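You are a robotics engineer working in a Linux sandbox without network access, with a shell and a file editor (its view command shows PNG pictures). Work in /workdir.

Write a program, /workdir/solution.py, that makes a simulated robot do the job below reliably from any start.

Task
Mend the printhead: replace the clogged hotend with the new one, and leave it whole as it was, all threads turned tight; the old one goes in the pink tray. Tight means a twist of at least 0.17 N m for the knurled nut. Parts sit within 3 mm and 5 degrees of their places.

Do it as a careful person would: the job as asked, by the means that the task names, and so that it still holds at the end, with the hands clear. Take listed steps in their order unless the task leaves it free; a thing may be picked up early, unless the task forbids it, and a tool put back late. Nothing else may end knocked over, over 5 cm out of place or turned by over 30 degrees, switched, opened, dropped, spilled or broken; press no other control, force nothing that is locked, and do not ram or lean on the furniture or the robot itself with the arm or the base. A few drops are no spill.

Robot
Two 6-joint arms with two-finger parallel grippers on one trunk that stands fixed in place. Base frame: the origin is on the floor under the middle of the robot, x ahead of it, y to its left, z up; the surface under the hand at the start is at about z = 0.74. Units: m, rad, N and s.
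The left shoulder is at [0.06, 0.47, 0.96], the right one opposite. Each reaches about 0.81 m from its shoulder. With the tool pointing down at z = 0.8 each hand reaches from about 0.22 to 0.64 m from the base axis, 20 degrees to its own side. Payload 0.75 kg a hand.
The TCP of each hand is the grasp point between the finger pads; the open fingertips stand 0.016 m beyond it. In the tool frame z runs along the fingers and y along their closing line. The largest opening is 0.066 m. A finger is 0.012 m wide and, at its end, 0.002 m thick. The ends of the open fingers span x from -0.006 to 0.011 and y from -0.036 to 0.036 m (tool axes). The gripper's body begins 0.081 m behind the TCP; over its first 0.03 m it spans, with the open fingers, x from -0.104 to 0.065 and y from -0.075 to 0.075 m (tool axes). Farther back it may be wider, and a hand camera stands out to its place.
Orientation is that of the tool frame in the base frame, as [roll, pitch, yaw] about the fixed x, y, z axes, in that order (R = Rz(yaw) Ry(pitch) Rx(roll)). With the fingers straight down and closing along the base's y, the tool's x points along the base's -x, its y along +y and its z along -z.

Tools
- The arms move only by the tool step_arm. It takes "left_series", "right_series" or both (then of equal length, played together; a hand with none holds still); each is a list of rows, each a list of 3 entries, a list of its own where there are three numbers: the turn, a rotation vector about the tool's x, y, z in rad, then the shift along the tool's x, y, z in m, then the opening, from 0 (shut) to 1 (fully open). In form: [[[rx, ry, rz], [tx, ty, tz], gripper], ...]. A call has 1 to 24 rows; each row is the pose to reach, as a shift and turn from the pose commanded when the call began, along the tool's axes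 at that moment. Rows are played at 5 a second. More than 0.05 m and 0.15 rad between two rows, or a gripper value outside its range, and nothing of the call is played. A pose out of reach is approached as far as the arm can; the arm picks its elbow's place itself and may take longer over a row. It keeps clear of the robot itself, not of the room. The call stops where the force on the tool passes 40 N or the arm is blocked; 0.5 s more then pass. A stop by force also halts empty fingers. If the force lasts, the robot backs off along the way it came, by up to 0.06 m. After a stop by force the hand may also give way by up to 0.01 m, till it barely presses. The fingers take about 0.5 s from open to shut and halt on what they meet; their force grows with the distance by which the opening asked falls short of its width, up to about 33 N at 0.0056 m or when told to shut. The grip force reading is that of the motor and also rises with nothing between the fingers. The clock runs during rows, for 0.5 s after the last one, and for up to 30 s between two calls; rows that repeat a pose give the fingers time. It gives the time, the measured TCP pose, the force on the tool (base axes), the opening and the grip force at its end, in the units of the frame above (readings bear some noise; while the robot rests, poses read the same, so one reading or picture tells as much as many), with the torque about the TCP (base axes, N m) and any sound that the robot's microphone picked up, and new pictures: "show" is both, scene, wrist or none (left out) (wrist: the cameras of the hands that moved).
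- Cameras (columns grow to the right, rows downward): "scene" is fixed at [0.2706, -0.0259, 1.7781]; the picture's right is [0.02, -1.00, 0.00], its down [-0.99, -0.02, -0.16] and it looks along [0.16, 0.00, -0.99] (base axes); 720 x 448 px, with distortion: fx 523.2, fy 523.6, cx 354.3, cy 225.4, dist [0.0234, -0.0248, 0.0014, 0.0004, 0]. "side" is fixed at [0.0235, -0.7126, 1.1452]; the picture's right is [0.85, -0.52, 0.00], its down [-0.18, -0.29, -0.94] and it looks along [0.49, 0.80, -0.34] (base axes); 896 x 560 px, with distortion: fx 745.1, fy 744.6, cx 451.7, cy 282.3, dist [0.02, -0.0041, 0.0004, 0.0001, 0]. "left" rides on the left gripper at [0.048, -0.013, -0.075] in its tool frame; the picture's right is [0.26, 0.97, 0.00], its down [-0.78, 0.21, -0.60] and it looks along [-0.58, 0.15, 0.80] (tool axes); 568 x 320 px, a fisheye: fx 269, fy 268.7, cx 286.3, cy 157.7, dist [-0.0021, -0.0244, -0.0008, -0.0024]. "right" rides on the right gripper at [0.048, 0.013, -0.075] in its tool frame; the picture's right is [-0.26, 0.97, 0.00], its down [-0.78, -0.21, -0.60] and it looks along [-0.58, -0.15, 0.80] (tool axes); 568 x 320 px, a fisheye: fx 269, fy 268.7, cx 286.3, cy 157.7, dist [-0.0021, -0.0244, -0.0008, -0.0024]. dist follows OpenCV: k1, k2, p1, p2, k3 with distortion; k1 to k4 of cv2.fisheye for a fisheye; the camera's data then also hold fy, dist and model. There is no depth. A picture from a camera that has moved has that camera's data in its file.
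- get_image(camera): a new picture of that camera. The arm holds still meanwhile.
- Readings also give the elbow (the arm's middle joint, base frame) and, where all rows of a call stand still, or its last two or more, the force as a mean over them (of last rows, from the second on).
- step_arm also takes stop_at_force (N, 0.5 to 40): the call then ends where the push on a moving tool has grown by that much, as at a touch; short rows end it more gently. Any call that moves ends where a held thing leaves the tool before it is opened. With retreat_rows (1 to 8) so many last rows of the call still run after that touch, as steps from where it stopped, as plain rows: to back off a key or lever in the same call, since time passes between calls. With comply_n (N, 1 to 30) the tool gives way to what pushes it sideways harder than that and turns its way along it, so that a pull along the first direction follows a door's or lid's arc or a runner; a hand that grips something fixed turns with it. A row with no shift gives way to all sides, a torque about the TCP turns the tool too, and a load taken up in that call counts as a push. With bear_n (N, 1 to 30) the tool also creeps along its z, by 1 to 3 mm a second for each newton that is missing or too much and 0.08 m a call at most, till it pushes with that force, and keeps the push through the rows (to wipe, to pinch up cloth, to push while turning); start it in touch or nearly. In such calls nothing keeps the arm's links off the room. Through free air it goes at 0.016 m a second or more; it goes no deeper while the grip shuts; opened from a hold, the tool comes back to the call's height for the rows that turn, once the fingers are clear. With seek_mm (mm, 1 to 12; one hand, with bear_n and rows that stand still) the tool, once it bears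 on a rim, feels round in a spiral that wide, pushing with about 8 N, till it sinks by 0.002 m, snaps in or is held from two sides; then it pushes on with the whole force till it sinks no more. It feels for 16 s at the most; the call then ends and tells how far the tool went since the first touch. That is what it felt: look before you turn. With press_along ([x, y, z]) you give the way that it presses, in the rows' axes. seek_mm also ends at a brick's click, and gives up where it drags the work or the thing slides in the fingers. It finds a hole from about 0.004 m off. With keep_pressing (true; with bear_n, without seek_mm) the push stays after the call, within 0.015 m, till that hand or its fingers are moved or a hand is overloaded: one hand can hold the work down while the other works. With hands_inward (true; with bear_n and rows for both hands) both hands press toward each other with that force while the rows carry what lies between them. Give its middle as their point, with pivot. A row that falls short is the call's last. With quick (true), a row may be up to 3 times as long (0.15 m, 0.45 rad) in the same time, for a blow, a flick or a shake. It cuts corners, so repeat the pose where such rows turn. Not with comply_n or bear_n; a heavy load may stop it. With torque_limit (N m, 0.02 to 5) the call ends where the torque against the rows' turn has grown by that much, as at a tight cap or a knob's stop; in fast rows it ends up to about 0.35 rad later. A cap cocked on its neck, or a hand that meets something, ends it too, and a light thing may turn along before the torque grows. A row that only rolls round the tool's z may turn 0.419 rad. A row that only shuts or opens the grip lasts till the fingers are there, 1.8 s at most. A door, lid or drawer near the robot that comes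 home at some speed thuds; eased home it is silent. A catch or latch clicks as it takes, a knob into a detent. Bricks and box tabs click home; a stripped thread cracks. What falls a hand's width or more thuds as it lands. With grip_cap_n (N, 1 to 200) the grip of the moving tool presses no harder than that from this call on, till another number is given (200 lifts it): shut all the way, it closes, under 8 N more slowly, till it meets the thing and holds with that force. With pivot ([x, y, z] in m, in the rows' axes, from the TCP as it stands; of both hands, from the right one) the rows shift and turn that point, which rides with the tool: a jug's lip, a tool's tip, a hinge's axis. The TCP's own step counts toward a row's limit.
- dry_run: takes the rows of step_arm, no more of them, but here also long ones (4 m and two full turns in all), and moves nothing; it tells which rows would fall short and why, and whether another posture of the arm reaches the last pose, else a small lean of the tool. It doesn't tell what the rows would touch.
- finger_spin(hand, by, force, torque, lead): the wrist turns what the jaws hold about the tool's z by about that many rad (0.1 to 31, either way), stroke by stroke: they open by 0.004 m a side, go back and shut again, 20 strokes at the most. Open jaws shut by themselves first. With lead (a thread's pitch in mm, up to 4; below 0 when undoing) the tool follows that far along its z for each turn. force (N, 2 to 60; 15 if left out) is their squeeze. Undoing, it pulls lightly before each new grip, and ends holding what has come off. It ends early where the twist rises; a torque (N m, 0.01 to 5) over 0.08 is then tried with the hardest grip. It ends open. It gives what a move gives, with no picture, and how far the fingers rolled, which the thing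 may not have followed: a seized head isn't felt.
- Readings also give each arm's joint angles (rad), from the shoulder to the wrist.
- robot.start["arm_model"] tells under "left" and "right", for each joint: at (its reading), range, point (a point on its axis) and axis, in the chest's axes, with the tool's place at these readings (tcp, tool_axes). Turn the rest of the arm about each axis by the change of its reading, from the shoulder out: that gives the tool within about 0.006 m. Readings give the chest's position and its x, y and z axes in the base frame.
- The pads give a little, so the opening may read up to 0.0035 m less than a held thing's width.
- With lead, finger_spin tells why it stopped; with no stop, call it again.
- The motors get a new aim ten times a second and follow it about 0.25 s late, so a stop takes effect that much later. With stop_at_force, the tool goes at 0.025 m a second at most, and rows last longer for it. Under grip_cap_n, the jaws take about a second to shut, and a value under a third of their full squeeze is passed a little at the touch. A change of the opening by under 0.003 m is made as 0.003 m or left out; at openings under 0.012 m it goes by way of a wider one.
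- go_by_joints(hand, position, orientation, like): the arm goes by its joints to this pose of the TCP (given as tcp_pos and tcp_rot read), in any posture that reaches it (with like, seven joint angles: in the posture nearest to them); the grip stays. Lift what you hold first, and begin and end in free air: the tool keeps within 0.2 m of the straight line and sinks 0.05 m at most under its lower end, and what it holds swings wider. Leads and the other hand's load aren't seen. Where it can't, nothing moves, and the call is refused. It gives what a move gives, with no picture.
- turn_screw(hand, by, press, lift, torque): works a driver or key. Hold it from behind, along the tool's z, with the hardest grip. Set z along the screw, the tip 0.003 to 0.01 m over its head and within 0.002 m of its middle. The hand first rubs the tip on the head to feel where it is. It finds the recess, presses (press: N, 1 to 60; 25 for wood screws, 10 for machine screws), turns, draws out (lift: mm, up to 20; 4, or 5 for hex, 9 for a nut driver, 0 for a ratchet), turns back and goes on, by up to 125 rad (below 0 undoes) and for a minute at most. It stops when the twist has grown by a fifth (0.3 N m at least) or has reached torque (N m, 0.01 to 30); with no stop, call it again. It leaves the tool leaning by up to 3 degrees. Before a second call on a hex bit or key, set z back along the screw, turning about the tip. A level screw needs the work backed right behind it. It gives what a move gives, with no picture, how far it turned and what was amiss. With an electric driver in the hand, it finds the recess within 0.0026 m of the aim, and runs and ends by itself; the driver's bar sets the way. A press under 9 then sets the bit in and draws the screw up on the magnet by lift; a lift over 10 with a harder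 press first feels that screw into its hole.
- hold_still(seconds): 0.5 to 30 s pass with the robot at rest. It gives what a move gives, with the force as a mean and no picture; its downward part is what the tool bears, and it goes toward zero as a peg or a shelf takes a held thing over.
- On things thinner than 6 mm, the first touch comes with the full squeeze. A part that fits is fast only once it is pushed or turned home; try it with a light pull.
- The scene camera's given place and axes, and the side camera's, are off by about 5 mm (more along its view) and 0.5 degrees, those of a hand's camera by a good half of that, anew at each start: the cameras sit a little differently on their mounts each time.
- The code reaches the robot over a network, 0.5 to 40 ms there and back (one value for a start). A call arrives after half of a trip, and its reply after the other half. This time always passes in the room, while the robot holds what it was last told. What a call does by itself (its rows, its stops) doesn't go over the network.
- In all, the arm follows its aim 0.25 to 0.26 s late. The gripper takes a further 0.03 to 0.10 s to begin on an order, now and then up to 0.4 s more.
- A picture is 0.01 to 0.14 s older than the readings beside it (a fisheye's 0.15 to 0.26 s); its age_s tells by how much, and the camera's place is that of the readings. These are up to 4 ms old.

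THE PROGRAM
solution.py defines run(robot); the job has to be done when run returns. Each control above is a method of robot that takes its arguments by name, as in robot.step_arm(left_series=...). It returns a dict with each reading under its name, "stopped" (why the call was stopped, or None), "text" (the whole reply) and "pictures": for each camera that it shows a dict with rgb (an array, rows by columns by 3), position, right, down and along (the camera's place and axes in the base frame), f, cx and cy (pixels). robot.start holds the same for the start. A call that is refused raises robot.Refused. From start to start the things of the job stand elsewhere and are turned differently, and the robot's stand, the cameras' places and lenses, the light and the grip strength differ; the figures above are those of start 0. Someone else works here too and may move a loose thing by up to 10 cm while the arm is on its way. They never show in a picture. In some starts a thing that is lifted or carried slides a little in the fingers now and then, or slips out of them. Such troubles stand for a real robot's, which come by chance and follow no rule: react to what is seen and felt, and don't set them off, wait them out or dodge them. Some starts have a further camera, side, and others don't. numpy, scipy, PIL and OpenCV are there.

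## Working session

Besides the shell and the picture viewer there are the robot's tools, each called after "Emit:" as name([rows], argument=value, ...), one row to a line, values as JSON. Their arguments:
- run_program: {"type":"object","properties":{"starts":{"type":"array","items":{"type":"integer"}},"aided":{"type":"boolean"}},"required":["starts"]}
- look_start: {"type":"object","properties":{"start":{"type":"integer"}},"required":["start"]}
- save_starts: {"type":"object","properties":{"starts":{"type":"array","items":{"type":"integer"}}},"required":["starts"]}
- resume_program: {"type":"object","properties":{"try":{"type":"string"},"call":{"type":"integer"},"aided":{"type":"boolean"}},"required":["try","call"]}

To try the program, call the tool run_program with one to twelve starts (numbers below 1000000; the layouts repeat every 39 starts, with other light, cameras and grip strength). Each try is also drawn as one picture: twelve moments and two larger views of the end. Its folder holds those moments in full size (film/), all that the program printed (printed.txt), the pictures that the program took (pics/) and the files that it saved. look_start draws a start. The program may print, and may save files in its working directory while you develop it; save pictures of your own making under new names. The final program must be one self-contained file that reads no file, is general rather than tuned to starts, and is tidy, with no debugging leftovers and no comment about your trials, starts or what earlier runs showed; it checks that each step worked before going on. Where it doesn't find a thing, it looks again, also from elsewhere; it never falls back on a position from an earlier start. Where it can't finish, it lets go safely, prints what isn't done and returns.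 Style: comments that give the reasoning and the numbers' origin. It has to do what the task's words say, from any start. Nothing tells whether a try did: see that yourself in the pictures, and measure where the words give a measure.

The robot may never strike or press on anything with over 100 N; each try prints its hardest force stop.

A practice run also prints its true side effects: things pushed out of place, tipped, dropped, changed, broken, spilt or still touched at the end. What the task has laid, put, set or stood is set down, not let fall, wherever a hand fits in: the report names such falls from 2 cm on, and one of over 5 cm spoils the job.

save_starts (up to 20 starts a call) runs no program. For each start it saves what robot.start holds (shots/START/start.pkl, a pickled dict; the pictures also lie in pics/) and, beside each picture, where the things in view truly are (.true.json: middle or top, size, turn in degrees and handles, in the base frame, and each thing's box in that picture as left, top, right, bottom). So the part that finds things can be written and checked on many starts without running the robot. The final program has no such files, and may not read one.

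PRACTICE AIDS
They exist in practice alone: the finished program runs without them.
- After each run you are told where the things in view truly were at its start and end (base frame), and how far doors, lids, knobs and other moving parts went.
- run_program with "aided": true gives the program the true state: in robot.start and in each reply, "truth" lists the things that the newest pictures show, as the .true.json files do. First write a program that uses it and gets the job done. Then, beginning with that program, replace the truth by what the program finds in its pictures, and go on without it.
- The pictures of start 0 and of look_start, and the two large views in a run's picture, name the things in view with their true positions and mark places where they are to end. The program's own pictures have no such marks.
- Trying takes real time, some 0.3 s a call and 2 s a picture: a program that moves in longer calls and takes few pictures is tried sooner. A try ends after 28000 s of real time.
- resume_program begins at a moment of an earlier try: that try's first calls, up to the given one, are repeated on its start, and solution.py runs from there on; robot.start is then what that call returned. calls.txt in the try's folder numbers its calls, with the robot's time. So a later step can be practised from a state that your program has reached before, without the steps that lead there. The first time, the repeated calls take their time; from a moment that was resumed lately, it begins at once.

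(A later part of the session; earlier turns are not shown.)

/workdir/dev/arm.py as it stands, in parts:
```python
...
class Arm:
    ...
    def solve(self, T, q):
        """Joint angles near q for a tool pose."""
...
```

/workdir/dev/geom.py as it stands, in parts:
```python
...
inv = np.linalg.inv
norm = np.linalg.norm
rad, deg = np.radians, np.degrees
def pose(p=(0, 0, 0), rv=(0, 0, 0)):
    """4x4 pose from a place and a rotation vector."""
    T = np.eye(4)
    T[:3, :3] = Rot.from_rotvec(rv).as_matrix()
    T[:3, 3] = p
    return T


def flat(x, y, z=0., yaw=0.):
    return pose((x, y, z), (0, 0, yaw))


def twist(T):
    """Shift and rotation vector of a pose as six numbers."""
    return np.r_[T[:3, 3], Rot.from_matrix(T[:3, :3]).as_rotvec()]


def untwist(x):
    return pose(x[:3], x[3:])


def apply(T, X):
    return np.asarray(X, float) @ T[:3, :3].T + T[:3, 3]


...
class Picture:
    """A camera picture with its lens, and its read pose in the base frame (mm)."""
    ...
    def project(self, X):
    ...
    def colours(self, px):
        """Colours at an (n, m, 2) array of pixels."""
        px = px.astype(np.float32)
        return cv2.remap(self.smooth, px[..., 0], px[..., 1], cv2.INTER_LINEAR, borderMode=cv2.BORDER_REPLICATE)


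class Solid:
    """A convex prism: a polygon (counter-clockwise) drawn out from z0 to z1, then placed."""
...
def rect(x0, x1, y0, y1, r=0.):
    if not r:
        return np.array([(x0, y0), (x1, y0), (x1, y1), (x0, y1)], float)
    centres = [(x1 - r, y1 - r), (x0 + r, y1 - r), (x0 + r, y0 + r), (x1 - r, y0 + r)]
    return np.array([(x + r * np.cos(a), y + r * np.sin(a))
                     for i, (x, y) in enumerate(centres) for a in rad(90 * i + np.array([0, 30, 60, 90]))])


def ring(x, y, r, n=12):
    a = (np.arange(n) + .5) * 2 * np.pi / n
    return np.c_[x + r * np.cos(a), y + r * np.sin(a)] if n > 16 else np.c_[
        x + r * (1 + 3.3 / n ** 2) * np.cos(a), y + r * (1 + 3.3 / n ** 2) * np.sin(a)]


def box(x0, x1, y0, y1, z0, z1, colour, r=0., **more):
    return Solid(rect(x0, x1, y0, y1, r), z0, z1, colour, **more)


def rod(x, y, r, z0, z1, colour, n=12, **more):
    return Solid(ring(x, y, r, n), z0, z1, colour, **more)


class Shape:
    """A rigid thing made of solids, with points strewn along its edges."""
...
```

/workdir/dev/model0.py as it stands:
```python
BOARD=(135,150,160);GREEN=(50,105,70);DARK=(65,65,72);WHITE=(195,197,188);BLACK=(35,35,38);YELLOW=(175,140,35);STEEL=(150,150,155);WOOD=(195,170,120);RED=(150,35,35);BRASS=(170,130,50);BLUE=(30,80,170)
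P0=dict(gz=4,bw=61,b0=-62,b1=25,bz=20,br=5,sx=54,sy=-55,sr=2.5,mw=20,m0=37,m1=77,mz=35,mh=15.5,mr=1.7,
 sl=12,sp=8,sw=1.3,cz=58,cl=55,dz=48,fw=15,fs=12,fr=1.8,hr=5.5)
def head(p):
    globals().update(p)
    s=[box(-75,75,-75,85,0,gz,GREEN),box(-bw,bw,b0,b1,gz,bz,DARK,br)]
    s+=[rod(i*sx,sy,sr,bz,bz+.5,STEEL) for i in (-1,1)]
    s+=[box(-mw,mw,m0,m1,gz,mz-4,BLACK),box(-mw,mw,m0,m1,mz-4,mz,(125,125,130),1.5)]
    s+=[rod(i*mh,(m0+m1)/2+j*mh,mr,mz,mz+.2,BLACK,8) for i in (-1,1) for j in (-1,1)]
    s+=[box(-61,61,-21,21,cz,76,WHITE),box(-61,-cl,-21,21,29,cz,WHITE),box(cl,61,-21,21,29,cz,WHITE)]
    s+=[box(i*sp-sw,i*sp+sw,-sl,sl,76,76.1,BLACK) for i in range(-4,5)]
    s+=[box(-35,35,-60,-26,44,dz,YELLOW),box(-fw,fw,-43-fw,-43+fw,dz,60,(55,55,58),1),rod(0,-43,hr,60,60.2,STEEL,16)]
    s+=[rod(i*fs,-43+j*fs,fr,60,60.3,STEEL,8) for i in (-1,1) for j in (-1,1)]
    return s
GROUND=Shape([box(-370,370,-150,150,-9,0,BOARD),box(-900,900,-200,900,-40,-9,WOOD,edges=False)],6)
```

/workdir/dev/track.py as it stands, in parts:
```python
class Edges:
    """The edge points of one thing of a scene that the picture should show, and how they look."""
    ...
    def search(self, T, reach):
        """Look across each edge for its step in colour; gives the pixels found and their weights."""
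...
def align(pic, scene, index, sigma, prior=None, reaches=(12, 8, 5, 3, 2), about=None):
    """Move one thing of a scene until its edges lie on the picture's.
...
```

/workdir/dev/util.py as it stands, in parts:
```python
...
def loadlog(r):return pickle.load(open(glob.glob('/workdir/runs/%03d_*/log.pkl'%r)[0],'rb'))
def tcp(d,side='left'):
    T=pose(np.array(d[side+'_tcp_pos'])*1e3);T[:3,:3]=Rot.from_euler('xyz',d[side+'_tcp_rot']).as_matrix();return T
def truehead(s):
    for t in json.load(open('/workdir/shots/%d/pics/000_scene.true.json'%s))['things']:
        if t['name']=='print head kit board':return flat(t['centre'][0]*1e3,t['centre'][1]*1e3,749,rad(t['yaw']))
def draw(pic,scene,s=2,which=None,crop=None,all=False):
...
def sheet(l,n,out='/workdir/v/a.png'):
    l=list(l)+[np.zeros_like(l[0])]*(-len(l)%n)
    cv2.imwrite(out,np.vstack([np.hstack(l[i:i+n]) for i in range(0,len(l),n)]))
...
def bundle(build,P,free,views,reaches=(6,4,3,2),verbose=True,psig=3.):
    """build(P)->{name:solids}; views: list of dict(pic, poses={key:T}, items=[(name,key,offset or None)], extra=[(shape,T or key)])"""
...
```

View /workdir/v/a.png

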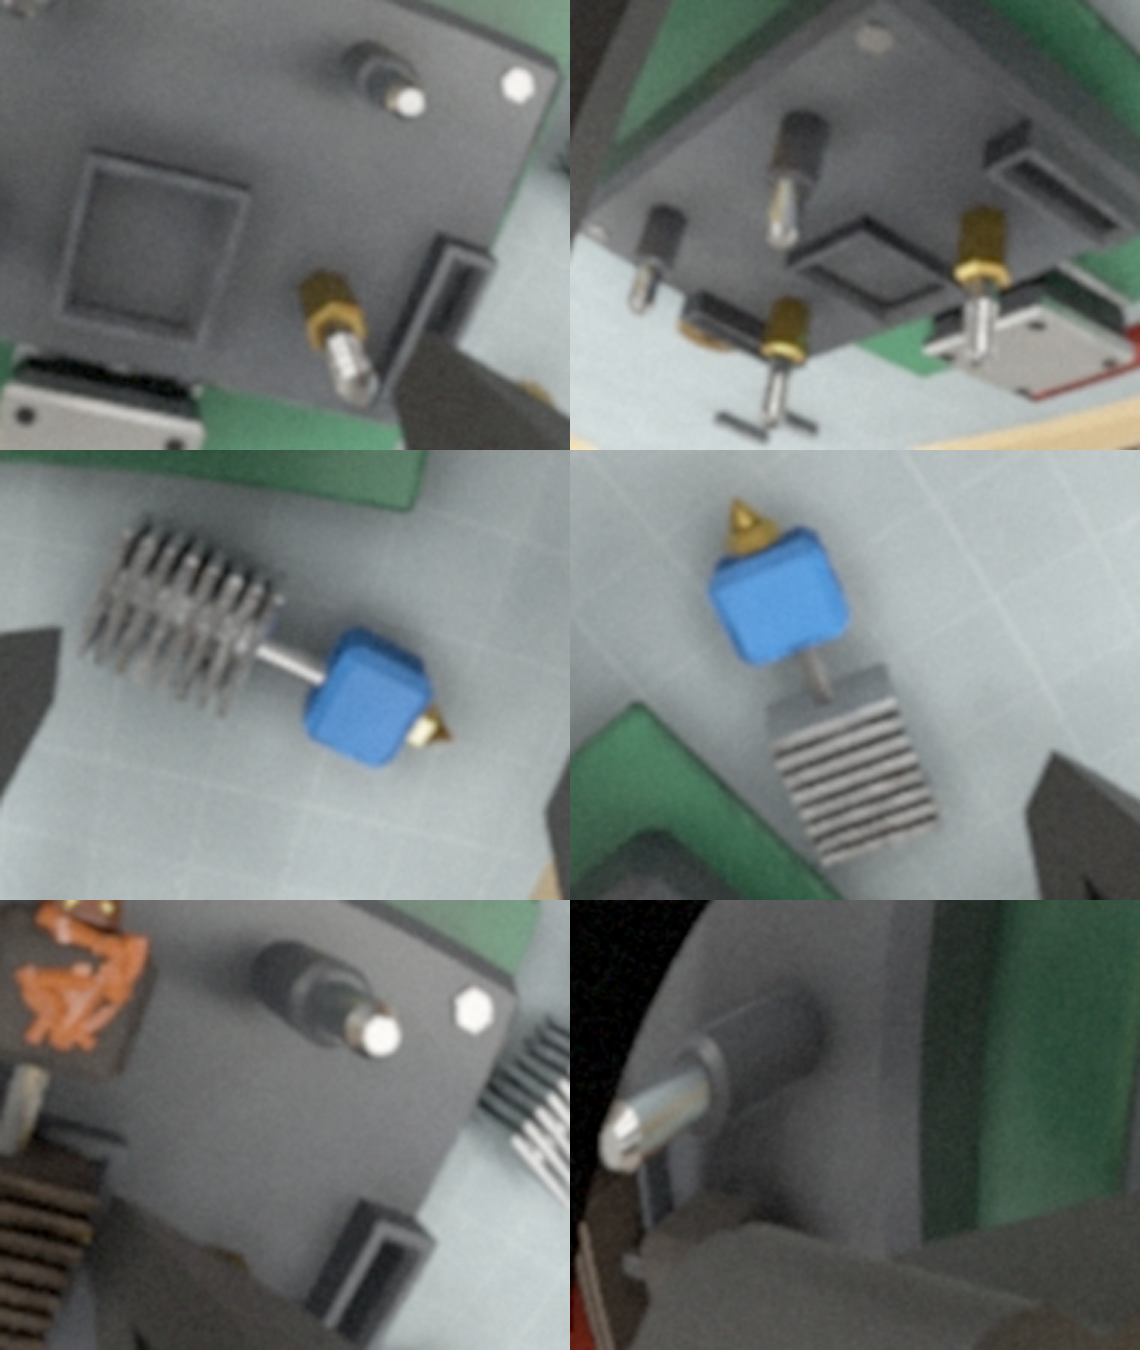

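```bash
cd /workdir; cat > dev/f1.py <<'E'
exec(open('/workdir/dev/util.py').read());exec(open('/workdir/dev/model0.py').read())
log=loadlog(5)
M0=untwist(np.array([48.17,-12.83,-74.44,-0.5441,-0.4183,1.2642]))
FING=(45,45,45)
def finger(p,s):
    g=globals();g.update(p)
    def fr(a,b,za,zb,**k):
        A,B=[rect(x0,x1,*sorted((s*y0,s*y1))) for x0,x1,y0,y1 in (a,b)]
        return Solid(A,za,zb,FING,top=B,**k)
    tip=(tx0,tx1,ty0,ty1);knee=(kx0,kx1,ky0,ky1)
    far=tuple(k+(k-t)*40/54 for k,t in zip(knee,tip))
    return [fr(knee,tip,-38,16),fr((far[0],0,far[2],22),(kx0,0,ky0,22),-78,-38),fr((-30,27,8,24),(-20,27,6,24),-78,-38,edges=False)]
F0=dict(tx0=-.7,tx1=8.5,ty0=0,ty1=1.5,kx0=-19,kx1=21,ky0=5,ky1=21.5)
BG=Shape([box(-900,900,-900,900,60,61,BOARD,edges=False)])
if __name__=='__main__':
    ims=[]
    for i in (5,9,11,13):
        d=log[i][3];pic=Picture(d['pictures']['left']);o=log[i-1][3]['left_opening']*1e3
        M=untwist([-1.05,1.87,1.8,0,rad(-.38),0])@(inv(tcp(log[i-1][3]))@pic.read)
        sc=[(Shape(finger(F0,s)),inv(M)@flat(0,s*o/2)) for s in(-1,1)]
        pic.rgb=(255*(pic.rgb/255.)**.6).astype(np.uint8)
        ims.append(draw(pic,sc,1.3,all=True))
    sheet(ims,2)
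E
python3 dev/f1.py
```

```text
(no output)
```

View /workdir/v/a.png

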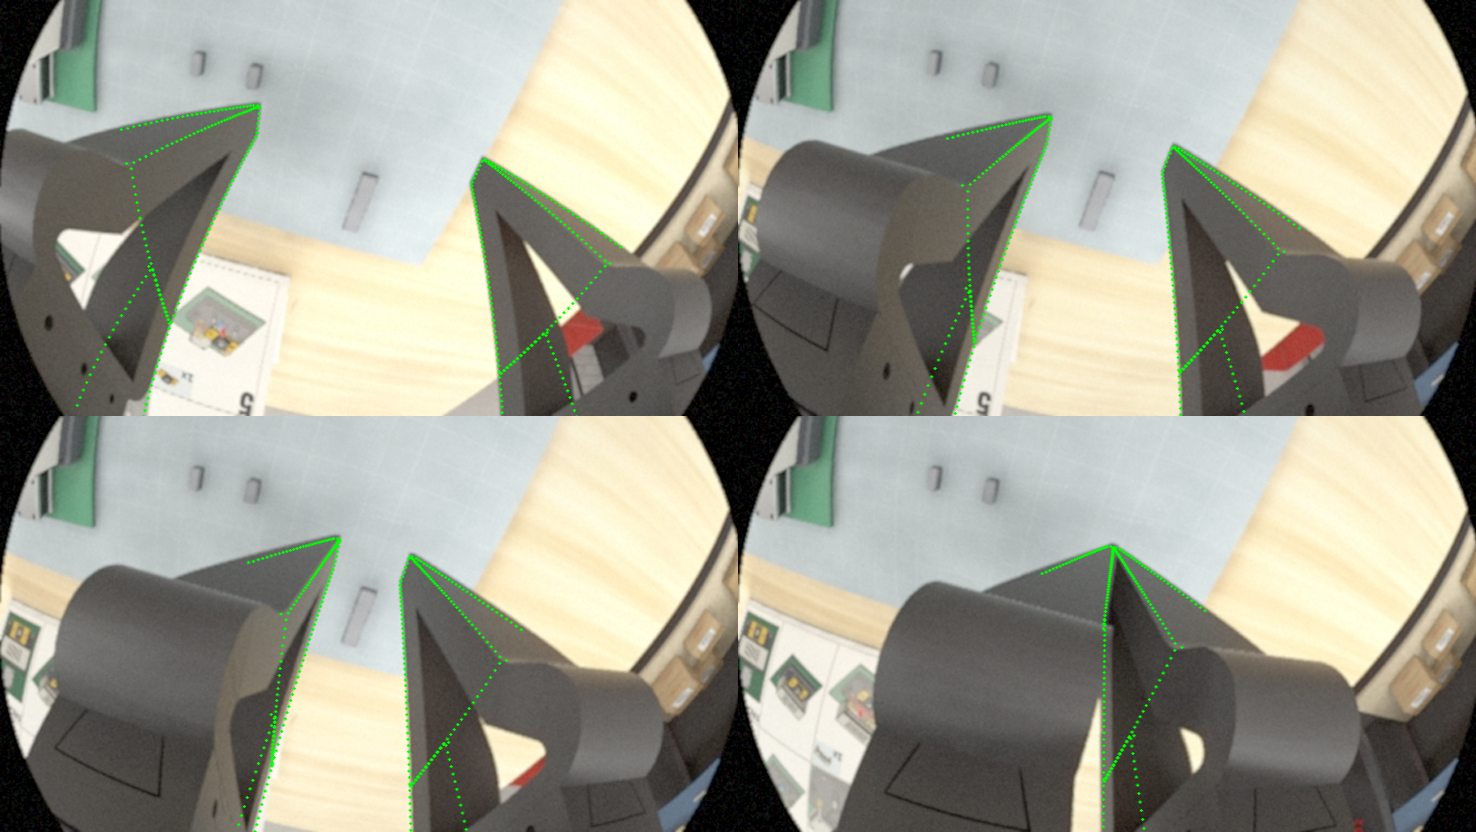

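```bash
cd /workdir; cat > dev/f2.py <<'E'
exec(open('/workdir/dev/util.py').read());exec(open('/workdir/dev/model0.py').read())
log=loadlog(5)
FING=(45,45,45)
def fingers(p,o):
    g=globals();g.update(p);out=[]
    for s in (-1,1):
        side=pose((0,s*o/2,0),(-np.pi/2,0,0))  # polygon (x,-z), drawn out along y
        def fr(a,b,za,zb,**k):
            A,B=[rect(x0,x1,*sorted((s*(y0+o/2),s*(y1+o/2)))) for x0,x1,y0,y1 in (a,b)]
            return Solid(A,za,zb,FING,top=B,**k)
        tip=(tx0,tx1,ty0,ty1);knee=(kx0,kx1,ky0,ky1)
        far=tuple(k+(k-t)*32/54 for k,t in zip(knee,tip))
        out+=[fr(knee,tip,-38,16),fr((far[0],0,far[2],22),(kx0,0,ky0,22),-70,-38),
           Solid(ring(cx,cz,cr,18),*sorted((s*cy0,s*cy1)),FING,place=side),
           fr((-32,36,10,cy1+1),(-18,16,7,23),-85,-36,edges=False),fr((10,38,9,cy1+1),(10,cx+cr-1,cy0,cy1),-85,-cz,edges=False)]
    return out
F0=dict(tx0=-.7,tx1=8.5,ty0=0,ty1=1.5,kx0=-19,kx1=21,ky0=5,ky1=21.5,cx=19,cz=50,cr=10,cy0=6.5,cy1=25)
BG=Shape([box(-3000,3000,-3000,3000,150,151,(150,150,150),edges=False)])
V=[]
for i in (5,7,9,11,13):
    d=log[i][3];pic=Picture(d['pictures']['left']);o=log[i-1][3]['left_opening']*1e3
    M=(inv(tcp(log[i-1][3]))@pic.read)
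    V.append(dict(pic=pic,M=M,o=o,poses={'t':inv(untwist([-1.05,1.87,1.8,0,rad(-.38),0])@M)},items=[(round(o,1),'t')],extra=[(BG,'t')]))
if __name__=='__main__':
    def build(p):return {round(v['o'],1):fingers(p,v['o']) for v in V}
    P=bundle(build,F0,['cx','cz','cr','cy1'],V[:],reaches=(12,8,5,3),psig=2)
    print(P);ims=[]
    for v in V[:1]+V[2:]:
        print(twist(inv(v['poses']['t'])@inv(v['M']))*[1,1,1,57,57,57])
        ims.append(draw(v['pic'],[(Shape(fingers(P,v['o'])),v['poses']['t']),(BG,v['poses']['t'])],1.2,[0]))
    sheet(ims,2)
E
python3 dev/f2.py
```

```text
reach 12 n 1009 med 1.2604798185771136
reach 8 n 1008 med 0.2517676685775162
reach 5 n 1005 med 0.19975811035180188
reach 3 n 993 med 0.18063765135133575
cx=19.94(0.57), cz=51.77(0.29), cr=9.40(0.53), cy1=23.21(0.27)
{'tx0': -0.7, 'tx1': 8.5, 'ty0': 0, 'ty1': 1.5, 'kx0': -19, 'kx1': 21, 'ky0': 5, 'ky1': 21.5, 'cx': np.float64(19.94499231962186), 'cz': np.float64(51.774670572755326), 'cr': np.float64(9.400912314041111), 'cy0': 6.5, 'cy1': np.float64(23.207199348100012)}
[-1.13  1.95  0.26  0.05 -0.56 -0.02]
[-1.6   1.78  0.85 -0.05 -0.35 -0.34]
[-1.99  1.92  1.48  0.04 -0.2  -0.4 ]
[-1.05  1.98  0.62  0.7   0.1   0.22]
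```

View /workdir/v/a.png

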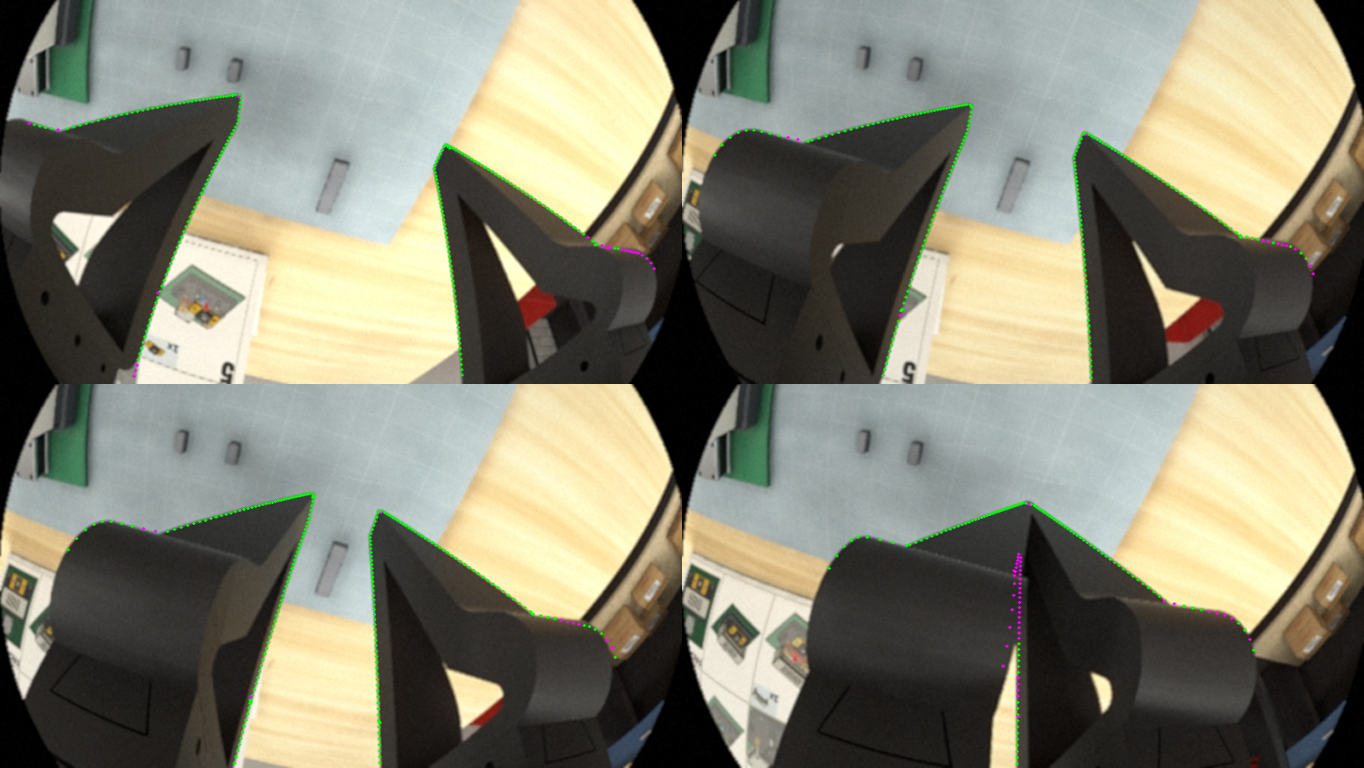

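```bash
cd /workdir; cat > dev/f3.py <<'E'
exec(open('/workdir/dev/f2.py').read().split("if __name__")[0])
F0.update(cx=19.9,cz=51.8,cr=9.4,cy1=23.2,ty0=0)
groups=[[dict(pic=v['pic'],M=v['M'],o=v['o']) for v in V[:4]]]
for s in range(39):
    d=pickle.load(open('/workdir/shots/%d/start.pkl'%s,'rb'))
    for side in('left','right'):
        pic=Picture(d['pictures'][side]);groups.append([dict(pic=pic,M=inv(tcp(d,side))@pic.read,o=d[side+'_opening']*1e3,name=(s,side))])
free=['tx0','tx1','ty0','ty1','kx0','kx1','ky0','ky1','cx','cz','cr','cy1']
P=dict(F0);dev=np.zeros((len(groups),6));sig=np.array([2,2,2,.003,.003,.003])
for reach in (14,10,6,4,3,2,2):
    cache={}
    def shapes(o):
        if o not in cache:
            sh=Shape(fingers(P,o),1.);dX=[]
            for f in free:
                Q=dict(P);Q[f]+=.05;dX.append((Shape(fingers(Q,o),counts=sh.counts).points-sh.points)/.05)
            cache[o]=sh,np.array(dX)
        return cache[o]
    Hs=np.eye(len(free))/4;g=np.array([F0[f]-P[f] for f in free])/4;back=[];res=[];cnt=[]
    for gi,G in enumerate(groups):
        Js,ms,ws=[],[],[]
        for v in G:
            sh,dX=shapes(round(v['o'],1));pic=v['pic'];T=inv(v['M']@untwist(dev[gi]));e=Edges(pic,[(sh,T),(BG,T)],0,3000)
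            found,w=e.search(T,reach);X=apply(T,e.X);px=pic.project(X)
            sl=np.stack([np.sum((pic.project(X+.05*np.eye(3)[j])-px)*e.across,1) for j in range(3)],1)/.05
            m=np.sum((found-px)*e.across,1);Js.append(np.hstack([-sl,-np.cross(X,sl),np.einsum('fnk,nk->nf',dX[:,e.k],sl@T[:3,:3])]));ms.append(m);ws.append(w/(1+(m/(reach*.4))**2)**2/max(1.5,reach*.5)**2);res.append(m[w>.2])
        J=np.vstack(Js);m=np.concatenate(ms);w=np.concatenate(ws);A=J.T@(J*w[:,None]);b=J.T@(w*m);A[:6,:6]+=np.diag(1/sig**2);b[:6]-=dev[gi]/sig**2;cnt.append(np.mean((w>.05)&(abs(m)<1)))
        Ai=inv(A[:6,:6]);Hs+=A[6:,6:]-A[6:,:6]@Ai@A[:6,6:];g+=b[6:]-A[6:,:6]@Ai@b[:6];back.append((Ai,A[:6,6:],b[:6]))
    dp=np.linalg.solve(Hs,g)*(reach<10)
    for f,x in zip(free,dp):P[f]+=x
    for gi,(Ai,B,b) in enumerate(back):dev[gi]+=Ai@(b-B@dp)
    print(reach,np.median(np.abs(np.concatenate(res))))
print(', '.join('%s=%.2f(%.2f)'%(f,P[f],s) for f,s in zip(free,np.sqrt(np.diag(inv(Hs))))))
D=np.array([twist(G[0]['M']@untwist(x)@inv(G[0]['M'])) for G,x in zip(groups,dev)])*[1,1,1,57.3,57.3,57.3]
print('run5',D[0],'start8',D[17]);print('left',D[1::2].mean(0),D[1::2].std(0),'\nright',D[2::2].mean(0),D[2::2].std(0));print(np.sort(cnt));print(np.abs(dev).max(0),np.sqrt(np.diag(back[5][0])))
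print(np.array([twist(G[0]['M']) for G in groups[1::2]]).std(0))
E
python3 dev/f3.py
```

```text
14 4.411048933652294
10 1.2479692721322686
6 0.6073690935928233
4 0.3053182595758401
3 0.21380217622643644
2 0.16901029635143017
2 0.15422719713058464
tx0=-1.58(0.23), tx1=8.33(0.23), ty0=0.50(0.04), ty1=2.00(0.13), kx0=-20.18(0.25), kx1=19.62(0.23), ky0=5.40(0.06), ky1=23.76(0.24), cx=19.48(0.47), cz=51.05(0.21), cr=8.54(0.43), cy1=25.69(0.26)
run5 [-1.25  1.69 -0.54 -0.01  0.1  -0.07] start8 [-1.19  1.65  0.01 -0.03  0.07  0.03]
left [ 0.16  0.2  -0.8   0.02 -0.01 -0.05] [2.48 1.37 2.88 0.1  0.1  0.1 ] 
right [-0.03  0.51 -1.56 -0.09 -0.02  0.04] [2.04 1.46 2.38 0.08 0.1  0.1 ]
[0.27 0.32 0.4  0.41 0.41 0.41 0.41 0.42 0.44 0.45 0.45 0.46 0.46 0.48 0.52 0.78 0.79 0.8  0.81 0.82 0.82 0.83 0.83 0.83 0.83 0.83 0.83 0.83 0.84 0.84 0.84 0.84 0.84 0.85 0.85 0.85 0.85 0.85 0.85
 0.85 0.85 0.85 0.86 0.86 0.86 0.86 0.87 0.87 0.87 0.87 0.87 0.87 0.88 0.88 0.88 0.88 0.88 0.88 0.88 0.88 0.88 0.88 0.88 0.89 0.89 0.89 0.89 0.89 0.89 0.89 0.89 0.9  0.9  0.9  0.9  0.91 0.91 0.94
 0.95]
[3.54 3.95 7.95 0.01 0.   0.01] [0.23 0.13 0.17 0.   0.   0.  ]
[0.28 0.32 0.16 0.   0.   0.  ]
```

```bash
cd /workdir; python3 - <<'E'
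s=open('dev/f3.py').read()
s=s.replace("for reach in (14,10,6,4,3,2,2):","""F0.update(tx0=-1.58,tx1=8.33,ty0=.5,ty1=2,kx0=-20.2,kx1=19.6,ky0=5.4,ky1=23.8,cx=19.5,cz=51,cr=8.6,cy1=25.7);P=dict(F0)
grid=np.mgrid[-6:6.1:1,-6:6.1:1,-6:6.1:1.5].reshape(3,-1).T
for gi,G in enumerate(groups):
    v=G[0];pic=v['pic'];T=inv(v['M']);e=Edges(pic,[(Shape(fingers(P,v['o']),3),T),(BG,T)],0)
    px=pic.project(apply(T,e.X)[None]-grid[:,None]);sg=np.sign((e.after-e.before)[:,0])[:,None]*e.across*3
    sc=np.clip((pic.colours(px+sg)-pic.colours(px-sg)).mean(2),0,50).mean(1);dev[gi,:3]=grid[sc.argmax()]
for reach in (6,4,3,2,2,2):""")
s=s.replace("print(np.abs(dev)","print(np.sort(norm(dev[:,:3],axis=1)),dev[:,:3].std(0),np.abs(dev)")
open('dev/f3.py','w').write(s)
E
python3 dev/f3.py
```

```text
6 1.0635567576528087
4 0.27875572282313876
3 0.19667410440855299
2 0.1661841355718772
2 0.15329404898736868
2 0.14725148060089288
tx0=-1.90(0.23), tx1=8.01(0.23), ty0=0.47(0.04), ty1=1.95(0.12), kx0=-20.64(0.24), kx1=19.04(0.23), ky0=5.44(0.06), ky1=24.57(0.23), cx=18.87(0.43), cz=50.73(0.19), cr=8.64(0.37), cy1=26.00(0.23)
run5 [-1.63  1.7  -0.39 -0.03  0.06 -0.04] start8 [-1.57  1.67  0.16 -0.04  0.05  0.05]
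left [-0.    0.45 -0.52  0.   -0.01 -0.04] [2.86 1.57 3.15 0.1  0.09 0.1 ] 
right [ 0.09  0.49 -1.58 -0.08 -0.01  0.04] [2.93 2.02 2.61 0.09 0.09 0.1 ]
[0.79 0.8  0.8  0.8  0.81 0.82 0.83 0.83 0.83 0.83 0.83 0.83 0.83 0.83 0.84 0.84 0.84 0.84 0.84 0.84 0.84 0.85 0.85 0.85 0.85 0.85 0.85 0.85 0.85 0.86 0.86 0.86 0.86 0.86 0.86 0.86 0.86 0.86 0.87
 0.87 0.87 0.87 0.87 0.87 0.87 0.87 0.87 0.87 0.87 0.88 0.88 0.88 0.88 0.88 0.88 0.88 0.88 0.88 0.89 0.89 0.89 0.89 0.89 0.89 0.89 0.89 0.89 0.9  0.9  0.9  0.91 0.91 0.91 0.92 0.93 0.94 0.94 0.94
 0.96]
[1.3  1.41 1.56 1.77 1.87 1.92 1.93 1.96 2.01 2.03 2.04 2.1  2.1  2.15 2.23 2.33 2.4  2.41 2.47 2.5  2.52 2.7  2.72 2.91 3.04 3.04 3.13 3.19 3.36 3.39 3.61 3.64 3.66 3.68 3.76 3.79 3.88 3.9  3.91
 3.92 3.94 3.94 4.1  4.25 4.39 4.42 4.49 4.65 4.66 4.69 4.7  4.76 4.78 4.95 5.08 5.2  5.23 5.32 5.33 5.35 5.36 5.49 5.49 5.72 5.9  5.92 6.15 6.17 6.42 6.43 6.51 6.58 7.25 7.51 7.59 7.84 8.08 9.03
 9.21] [1.75 1.77 3.69] [4.97 4.35 8.87 0.   0.   0.01] [0.23 0.13 0.17 0.   0.   0.  ]
[0.28 0.32 0.16 0.   0.   0.  ]
```

```bash
cd /workdir; cat > dev/m1.py <<'E'
exec(open('/workdir/dev/util.py').read())
BOARD=(135,150,160);GREEN=(50,105,70);DARK=(70,70,75);WHITE=(195,197,188);BLACK=(35,35,38);YELLOW=(175,140,35);STEEL=(150,150,155);WOOD=(195,170,120);RED=(150,35,35);BRASS=(150,110,40);BLUE=(35,95,190);FING=(45,45,45)
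SHADE=(45,45,48);RIM=(92,92,98);SOOT=(45,35,28);ORANGE=(180,85,45)
GROUND=Shape([box(-370,370,-150,150,-9,0,BOARD),box(-900,900,-200,900,-40,-9,WOOD,edges=False)],6)
def octagon(x0,x1,y0,y1,c):
    return np.array([(x0+c,y0),(x1-c,y0),(x1,y0+c),(x1,y1-c),(x1-c,y1),(x0+c,y1),(x0,y1-c),(x0,y0+c)],float)
def bevelled(x0,x1,y0,y1,z0,z1,c,colour,both=False):
    wide,small=octagon(x0,x1,y0,y1,c),octagon(x0+c,x1-c,y0+c,y1-c,c/10)
    s=[Solid(wide,z0+c*both,z1-c,colour),Solid(wide,z1-c,z1,colour,top=small)]
    return s+[Solid(small,z0,z0+c,colour,top=wide)]*both
def rim(u,v,a,b,t,z0,z1):
    walls=[(u-a,u+a,v-b,v-b+t),(u-a,u+a,v+b-t,v+b),(u-a,u-a+t,v-b+t,v+b-t),(u+a-t,u+a,v-b+t,v+b-t)]
    return [box(*w,z0,z1-.1,SHADE) for w in walls]+[box(*w,z1-.1,z1,RIM) for w in walls]
def pin(u,v,r,z0,z1,c,rt):
    return [rod(u,v,r,z0,z1-c,STEEL),Solid(ring(u,v,r),z1-c,z1,STEEL,top=ring(u,v,rt))]
def fingers(o):
    out=[]
    for s in (-1,1):
        def fr(a,b,za,zb,**k):
            A,B=[rect(x0,x1,*sorted((s*(y0+o/2),s*(y1+o/2)))) for x0,x1,y0,y1 in (a,b)]
            return Solid(A,za,zb,FING,top=B,**k)
        out+=[fr((-20.3,19.3,5.45,24.6),(-1.6,8.3,.47,1.95),-38,16),fr((-31.4,0,8.4,22),(-20.3,0,5.45,22),-70,-38),
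           Solid(ring(19.2,50.7,8.64,18),*sorted((s*6.5,s*26)),FING,place=pose((0,s*o/2,0),(-np.pi/2,0,0))),
           fr((-32,36,10,27),(-18,16,6,24),-85,-36,edges=False),fr((10,38,9,27),(10,26.8,6.5,26),-85,-50.7,edges=False)]
    return Shape(out)
PH=dict(gz=8,gc=1,bw=63.5,b0=-57.5,b1=28,bc=2,sx=54.6,sy=-50.3,sr=2.8,mw=21,m0=35,m1=77,mz=32,mc=1.5,mh=15.7,mr=1.9,
  pa=13.5,pb=15.5,pv=0,pt=2,pz=31,su=56,sa=5,sb=18,st=2,sz=35,tu=34,hr=4.6,tr=3,tz=66,tc=2,tt=2,qu=24,qv=-43,qr=4.3,nr=2.5,nz=57,nc=2,nt=1.6)
def head(p):
    globals().update(p)
    s=bevelled(-75,75,-75,85,0,gz,gc,GREEN)+bevelled(-bw,bw,b0,b1,gz,28,bc,DARK)
    s+=[box(-mw,mw,m0,m1,gz,mz-4,BLACK)]+bevelled(-mw,mw,m0,m1,mz-4,mz,mc,(125,125,130))
    s+=[rod(i*mh,(m0+m1)/2+j*mh,mr,mz,mz+.2,BLACK,8) for i in (-1,1) for j in (-1,1)]
    s+=rim(0,pv,pa,pb,pt,28,pz)
    for i in (-1,1):
        s+=[rod(i*sx,sy,sr,28,28.5,STEEL),rod(i*tu,0,hr,28,44,BRASS),rod(i*qu,qv,qr,28,44,DARK)]+rim(i*su,0,sa,sb,st,28,sz)+pin(i*tu,0,tr,44,tz,tc,tt)+pin(i*qu,qv,nr,44,nz,nc,nt)
    return s
log=loadlog(16)
MT=None
def view(i,log=log):
    global MT
    d=log[i][3];pic=Picture(d['pictures']['left'])
    if MT is None:MT=untwist([-1.3,1.7,-.3,0,0,0])@inv(tcp(log[0][3]))@Picture(log[0][3]['pictures']['left']).read
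    return dict(pic=pic,poses={'h':inv(d['here']@d['M'])},items=[('head','h')],extra=[(GROUND,'h'),(fingers(d['opening']),inv(MT))],i=i,d=d)
def showv(V,build,P,s=1.2,n=2,crop=None):
    sh={k:Shape(v) for k,v in build(P).items()};ims=[]
    for v in V:
        scene=[(sh[n_],v['poses'][k]) for n_,k in v['items']]+[(x,v['poses'][T] if isinstance(T,str) else T) for x,T in v['extra']]
        ims.append(draw(v['pic'],scene,s,range(len(v['items'])),crop))
    sheet(ims,n)
E
cat > dev/f4.py <<'E'
exec(open('/workdir/dev/m1.py').read())
V=[view(i) for i in (393,396,399,402,405,408,411,414,416)]
def build(p):return {'head':head(p)}
P=bundle(build,PH,[],V,reaches=(6,4))
P=bundle(build,P,[k for k in PH if k not in('tc','tt','nc','nt')],V,reaches=(8,6,6,4,4,3,2,2),psig=2)
pickle.dump(P,open('/workdir/dev/PH.pkl','wb'))
showv([V[1],V[5],V[6],V[7]],build,P,2.2,2,(140,0,450,290))
E
python3 dev/f4.py
```

```text
reach 6 n 16313 med 0.7949448025693622
reach 4 n 15914 med 0.6383860778220982
reach 8 n 16526 med 0.6507003022549479
reach 6 n 17057 med 0.5073217449517312
reach 6 n 17495 med 0.40528794413521857
reach 4 n 17149 med 0.3741150566651925
reach 4 n 17192 med 0.3554641062128281
reach 3 n 16994 med 0.3312404089325524
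reach 2 n 16446 med 0.30470472316525055
reach 2 n 16257 med 0.2876565026120925
gz=8.21(0.24), gc=1.86(0.17), bw=63.76(0.08), b0=-57.79(0.06), b1=27.92(0.06), bc=2.98(0.10), sx=54.20(0.10), sy=-50.12(0.08), sr=3.09(0.05), mw=21.12(0.04), m0=33.47(0.06), m1=75.52(0.17), mz=33.42(0.15), mc=2.91(0.08), mh=15.40(0.05), mr=1.94(0.05), pa=14.50(0.03), pb=16.54(0.03), pv=-0.09(0.03), pt=1.99(0.03), pz=33.27(0.11), su=55.94(0.06), sa=5.89(0.02), sb=18.47(0.04), st=2.22(0.03), sz=35.79(0.10), tu=33.90(0.05), hr=4.92(0.04), tr=3.05(0.03), tz=63.80(0.16), qu=26.62(0.07), qv=-42.91(0.07), qr=4.05(0.24), nr=1.77(0.05), nz=56.48(0.23)
```

View /workdir/v/a.png

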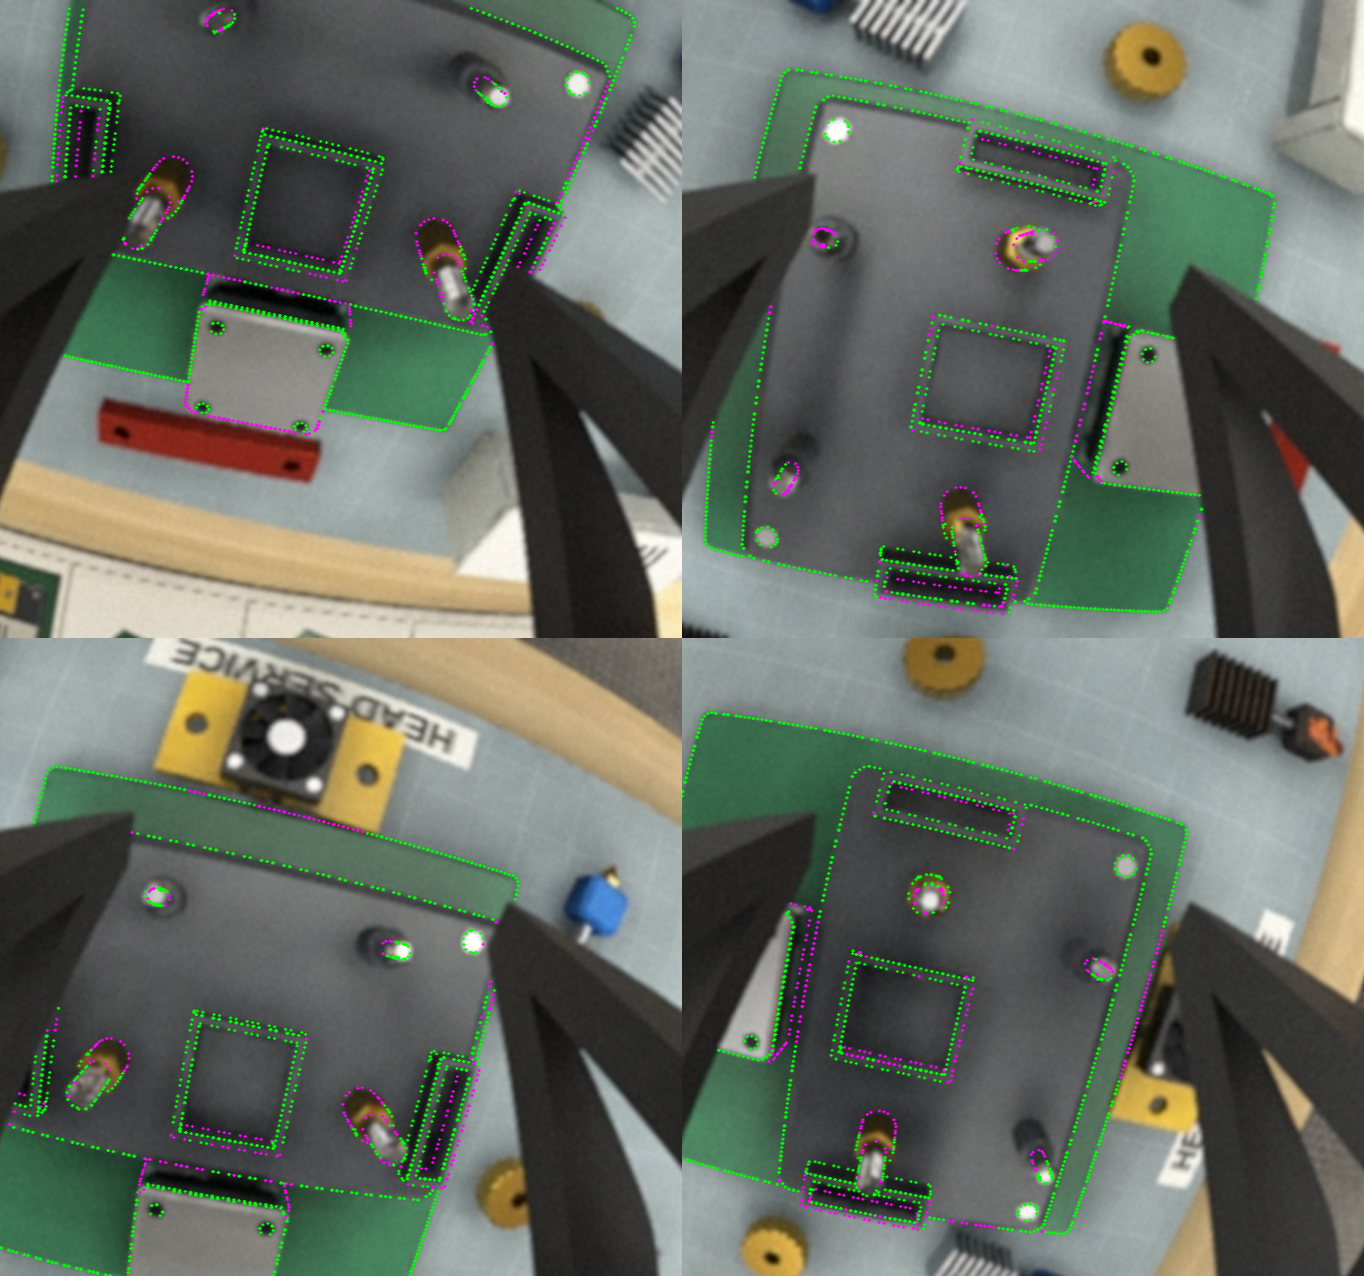

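```bash
cd /workdir; cat >> dev/m1.py <<'E'
PP=dict(hw=11,hl=13,ft=1,nk=1.5,k0=-23,k1=-39,kw=9.5,kh=6,kc=2,ku=0,kz=8,zr=4,z1=-42.5,zc=3,
  bl=44,bb=9,bh=4,bu=34,ur=12.4,uh=3.3,dl=35,db=17,dz=5,dh=3.5,du=27,fw=15,fs=11.5,fr=2.07,fh=5.24,fc=1,fz=16,
  cl=61,cb=21,cc=1,cs=29,ci=55,cg=8,sl=12.9,sp=7.55,sw=1.07,t0=53.5,t1=58.5,tb=15)
ALONG=pose((0,0,8),(np.pi/2,0,0))   # z of the solid runs toward -v
def hotend(p,fin=(170,170,170),gap=(70,70,72),sock=BLUE):
    globals().update(p)
    s=[box(-hw,hw,v-ft,v+ft,0,16,fin) for v in np.linspace(-hl+ft,hl-ft,7)]+[box(-hw+.6,hw-.6,-hl+1,hl-1,.3,15.7,gap,edges=False)]
    s+=[rod(0,0,nk,hl,-k0,STEEL,place=ALONG),rod(0,0,zr,-k1,-z1,BRASS,place=ALONG),Solid(ring(0,0,zc),-z1,49,BRASS,top=ring(0,0,.5),place=ALONG)]
    return s+bevelled(ku-kw,ku+kw,k1,k0,kz-kh,kz+kh,kc,sock,True)
def bar(p):
    globals().update(p);return [box(-bl,bl,-bb,bb,0,9,RED)]+[rod(i*bu,0,bh,9,9.05,BLACK) for i in (-1,1)]
def nut(p):
    globals().update(p);return [rod(0,0,ur,0,15,BRASS,24),rod(0,0,uh,15,15.05,BLACK)]
def duct(p):
    globals().update(p)
    return [box(-dl,dl,-db,db,0,dz,YELLOW),Solid(octagon(-fw,fw,-fw,fw,fc),dz,fz,(50,50,52)),rod(0,0,fh,fz,fz+.1,STEEL,16)]+[rod(i*fs,j*fs,fr,fz,fz+.2,STEEL,8) for i in (-1,1) for j in (-1,1)]+[rod(i*du,0,dh,dz,dz+.05,DARK) for i in (-1,1)]
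def cover(p):
    globals().update(p)
    s=bevelled(-cl,cl,-cb,cb,cs,47,cc,WHITE)+[box(i*sp-sw,i*sp+sw,-sl,sl,47,47.05,BLACK) for i in range(-4,5)]
    for i in (-1,1):s+=[box(*sorted((i*ci,i*cl)),-cb,cb,cg,cs,WHITE),box(*sorted((i*t0,i*t1)),-tb,tb,0,cg,WHITE)]
    return s
H8=truehead(8)
def true_in_cam(v,name,dz,off=0,k=0):
    t=[t for t in v['d']['truth'] if t['name']==name][k];return flat(*(np.array(t['centre'])*1e3-[0,0,dz]),rad(t['yaw']))@flat(0,off)
E
cat > dev/f5.py <<'E'
exec(open('/workdir/dev/m1.py').read())
PH=pickle.load(open('/workdir/dev/PH.pkl','rb'));HEAD=Shape(head(PH))
V=[]
for i in (420,423,426,429,432):
    v=view(i);T=v['poses']['h']@inv(H8)@true_in_cam(v,'new hotend',8,18);v['extra']=[(GROUND,v['poses']['h']),v['extra'][1]]
    f=align(v['pic'],[(Shape(hotend(PP,fin=BOARD,gap=BOARD)),T)]+v['extra'],0,[4,4,2,.02,.02,.05],reaches=(16,12,8,5,3));print(f.share,f.count)
    v['poses']={'n':f.T};v['items']=[('new','n')];V.append(v)
def build(p):return {'new':hotend(p)}
build.spacing={'new':.7}
P=bundle(build,PP,['hl','ft','nk','k0','k1','kw','kh','kc','ku','kz','zr','z1','zc'],V,reaches=(4,4,3,3,2,2),psig=1.5)
sh=Shape(hotend(P),.7);ims=[]
for v in V:
    c=v['pic'].project(apply(v['poses']['n'],[0,-18,8])).astype(int);c[1]=max(c[1],80)
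    ims.append(draw(v['pic'],[(sh,v['poses']['n'])]+v['extra'],2.8,[0],(c[0]-80,c[1]-80,c[0]+80,c[1]+80))[:446,:446])
sheet(ims,3)
E
python3 dev/f5.py
```

```text
0.8787878787878788 116
0.6857142857142857 96
0.7987012987012987 123
0.7733333333333333 116
0.9097744360902256 121
reach 4 n 4340 med 1.1602544143789657
reach 4 n 4422 med 0.7586478192889106
reach 3 n 4466 med 0.43214128100051136
reach 3 n 4525 med 0.3003737149259233
reach 2 n 4393 med 0.23191873538193775
reach 2 n 4432 med 0.21600516014031743
hl=11.69(0.04), ft=0.95(0.01), nk=1.85(0.16), k0=-23.66(0.07), k1=-40.84(0.09), kw=9.54(0.04), kh=6.62(0.13), kc=2.62(0.07), ku=0.15(0.05), kz=8.39(0.15), zr=3.54(0.11), z1=-44.53(0.18), zc=2.73(0.19)
```

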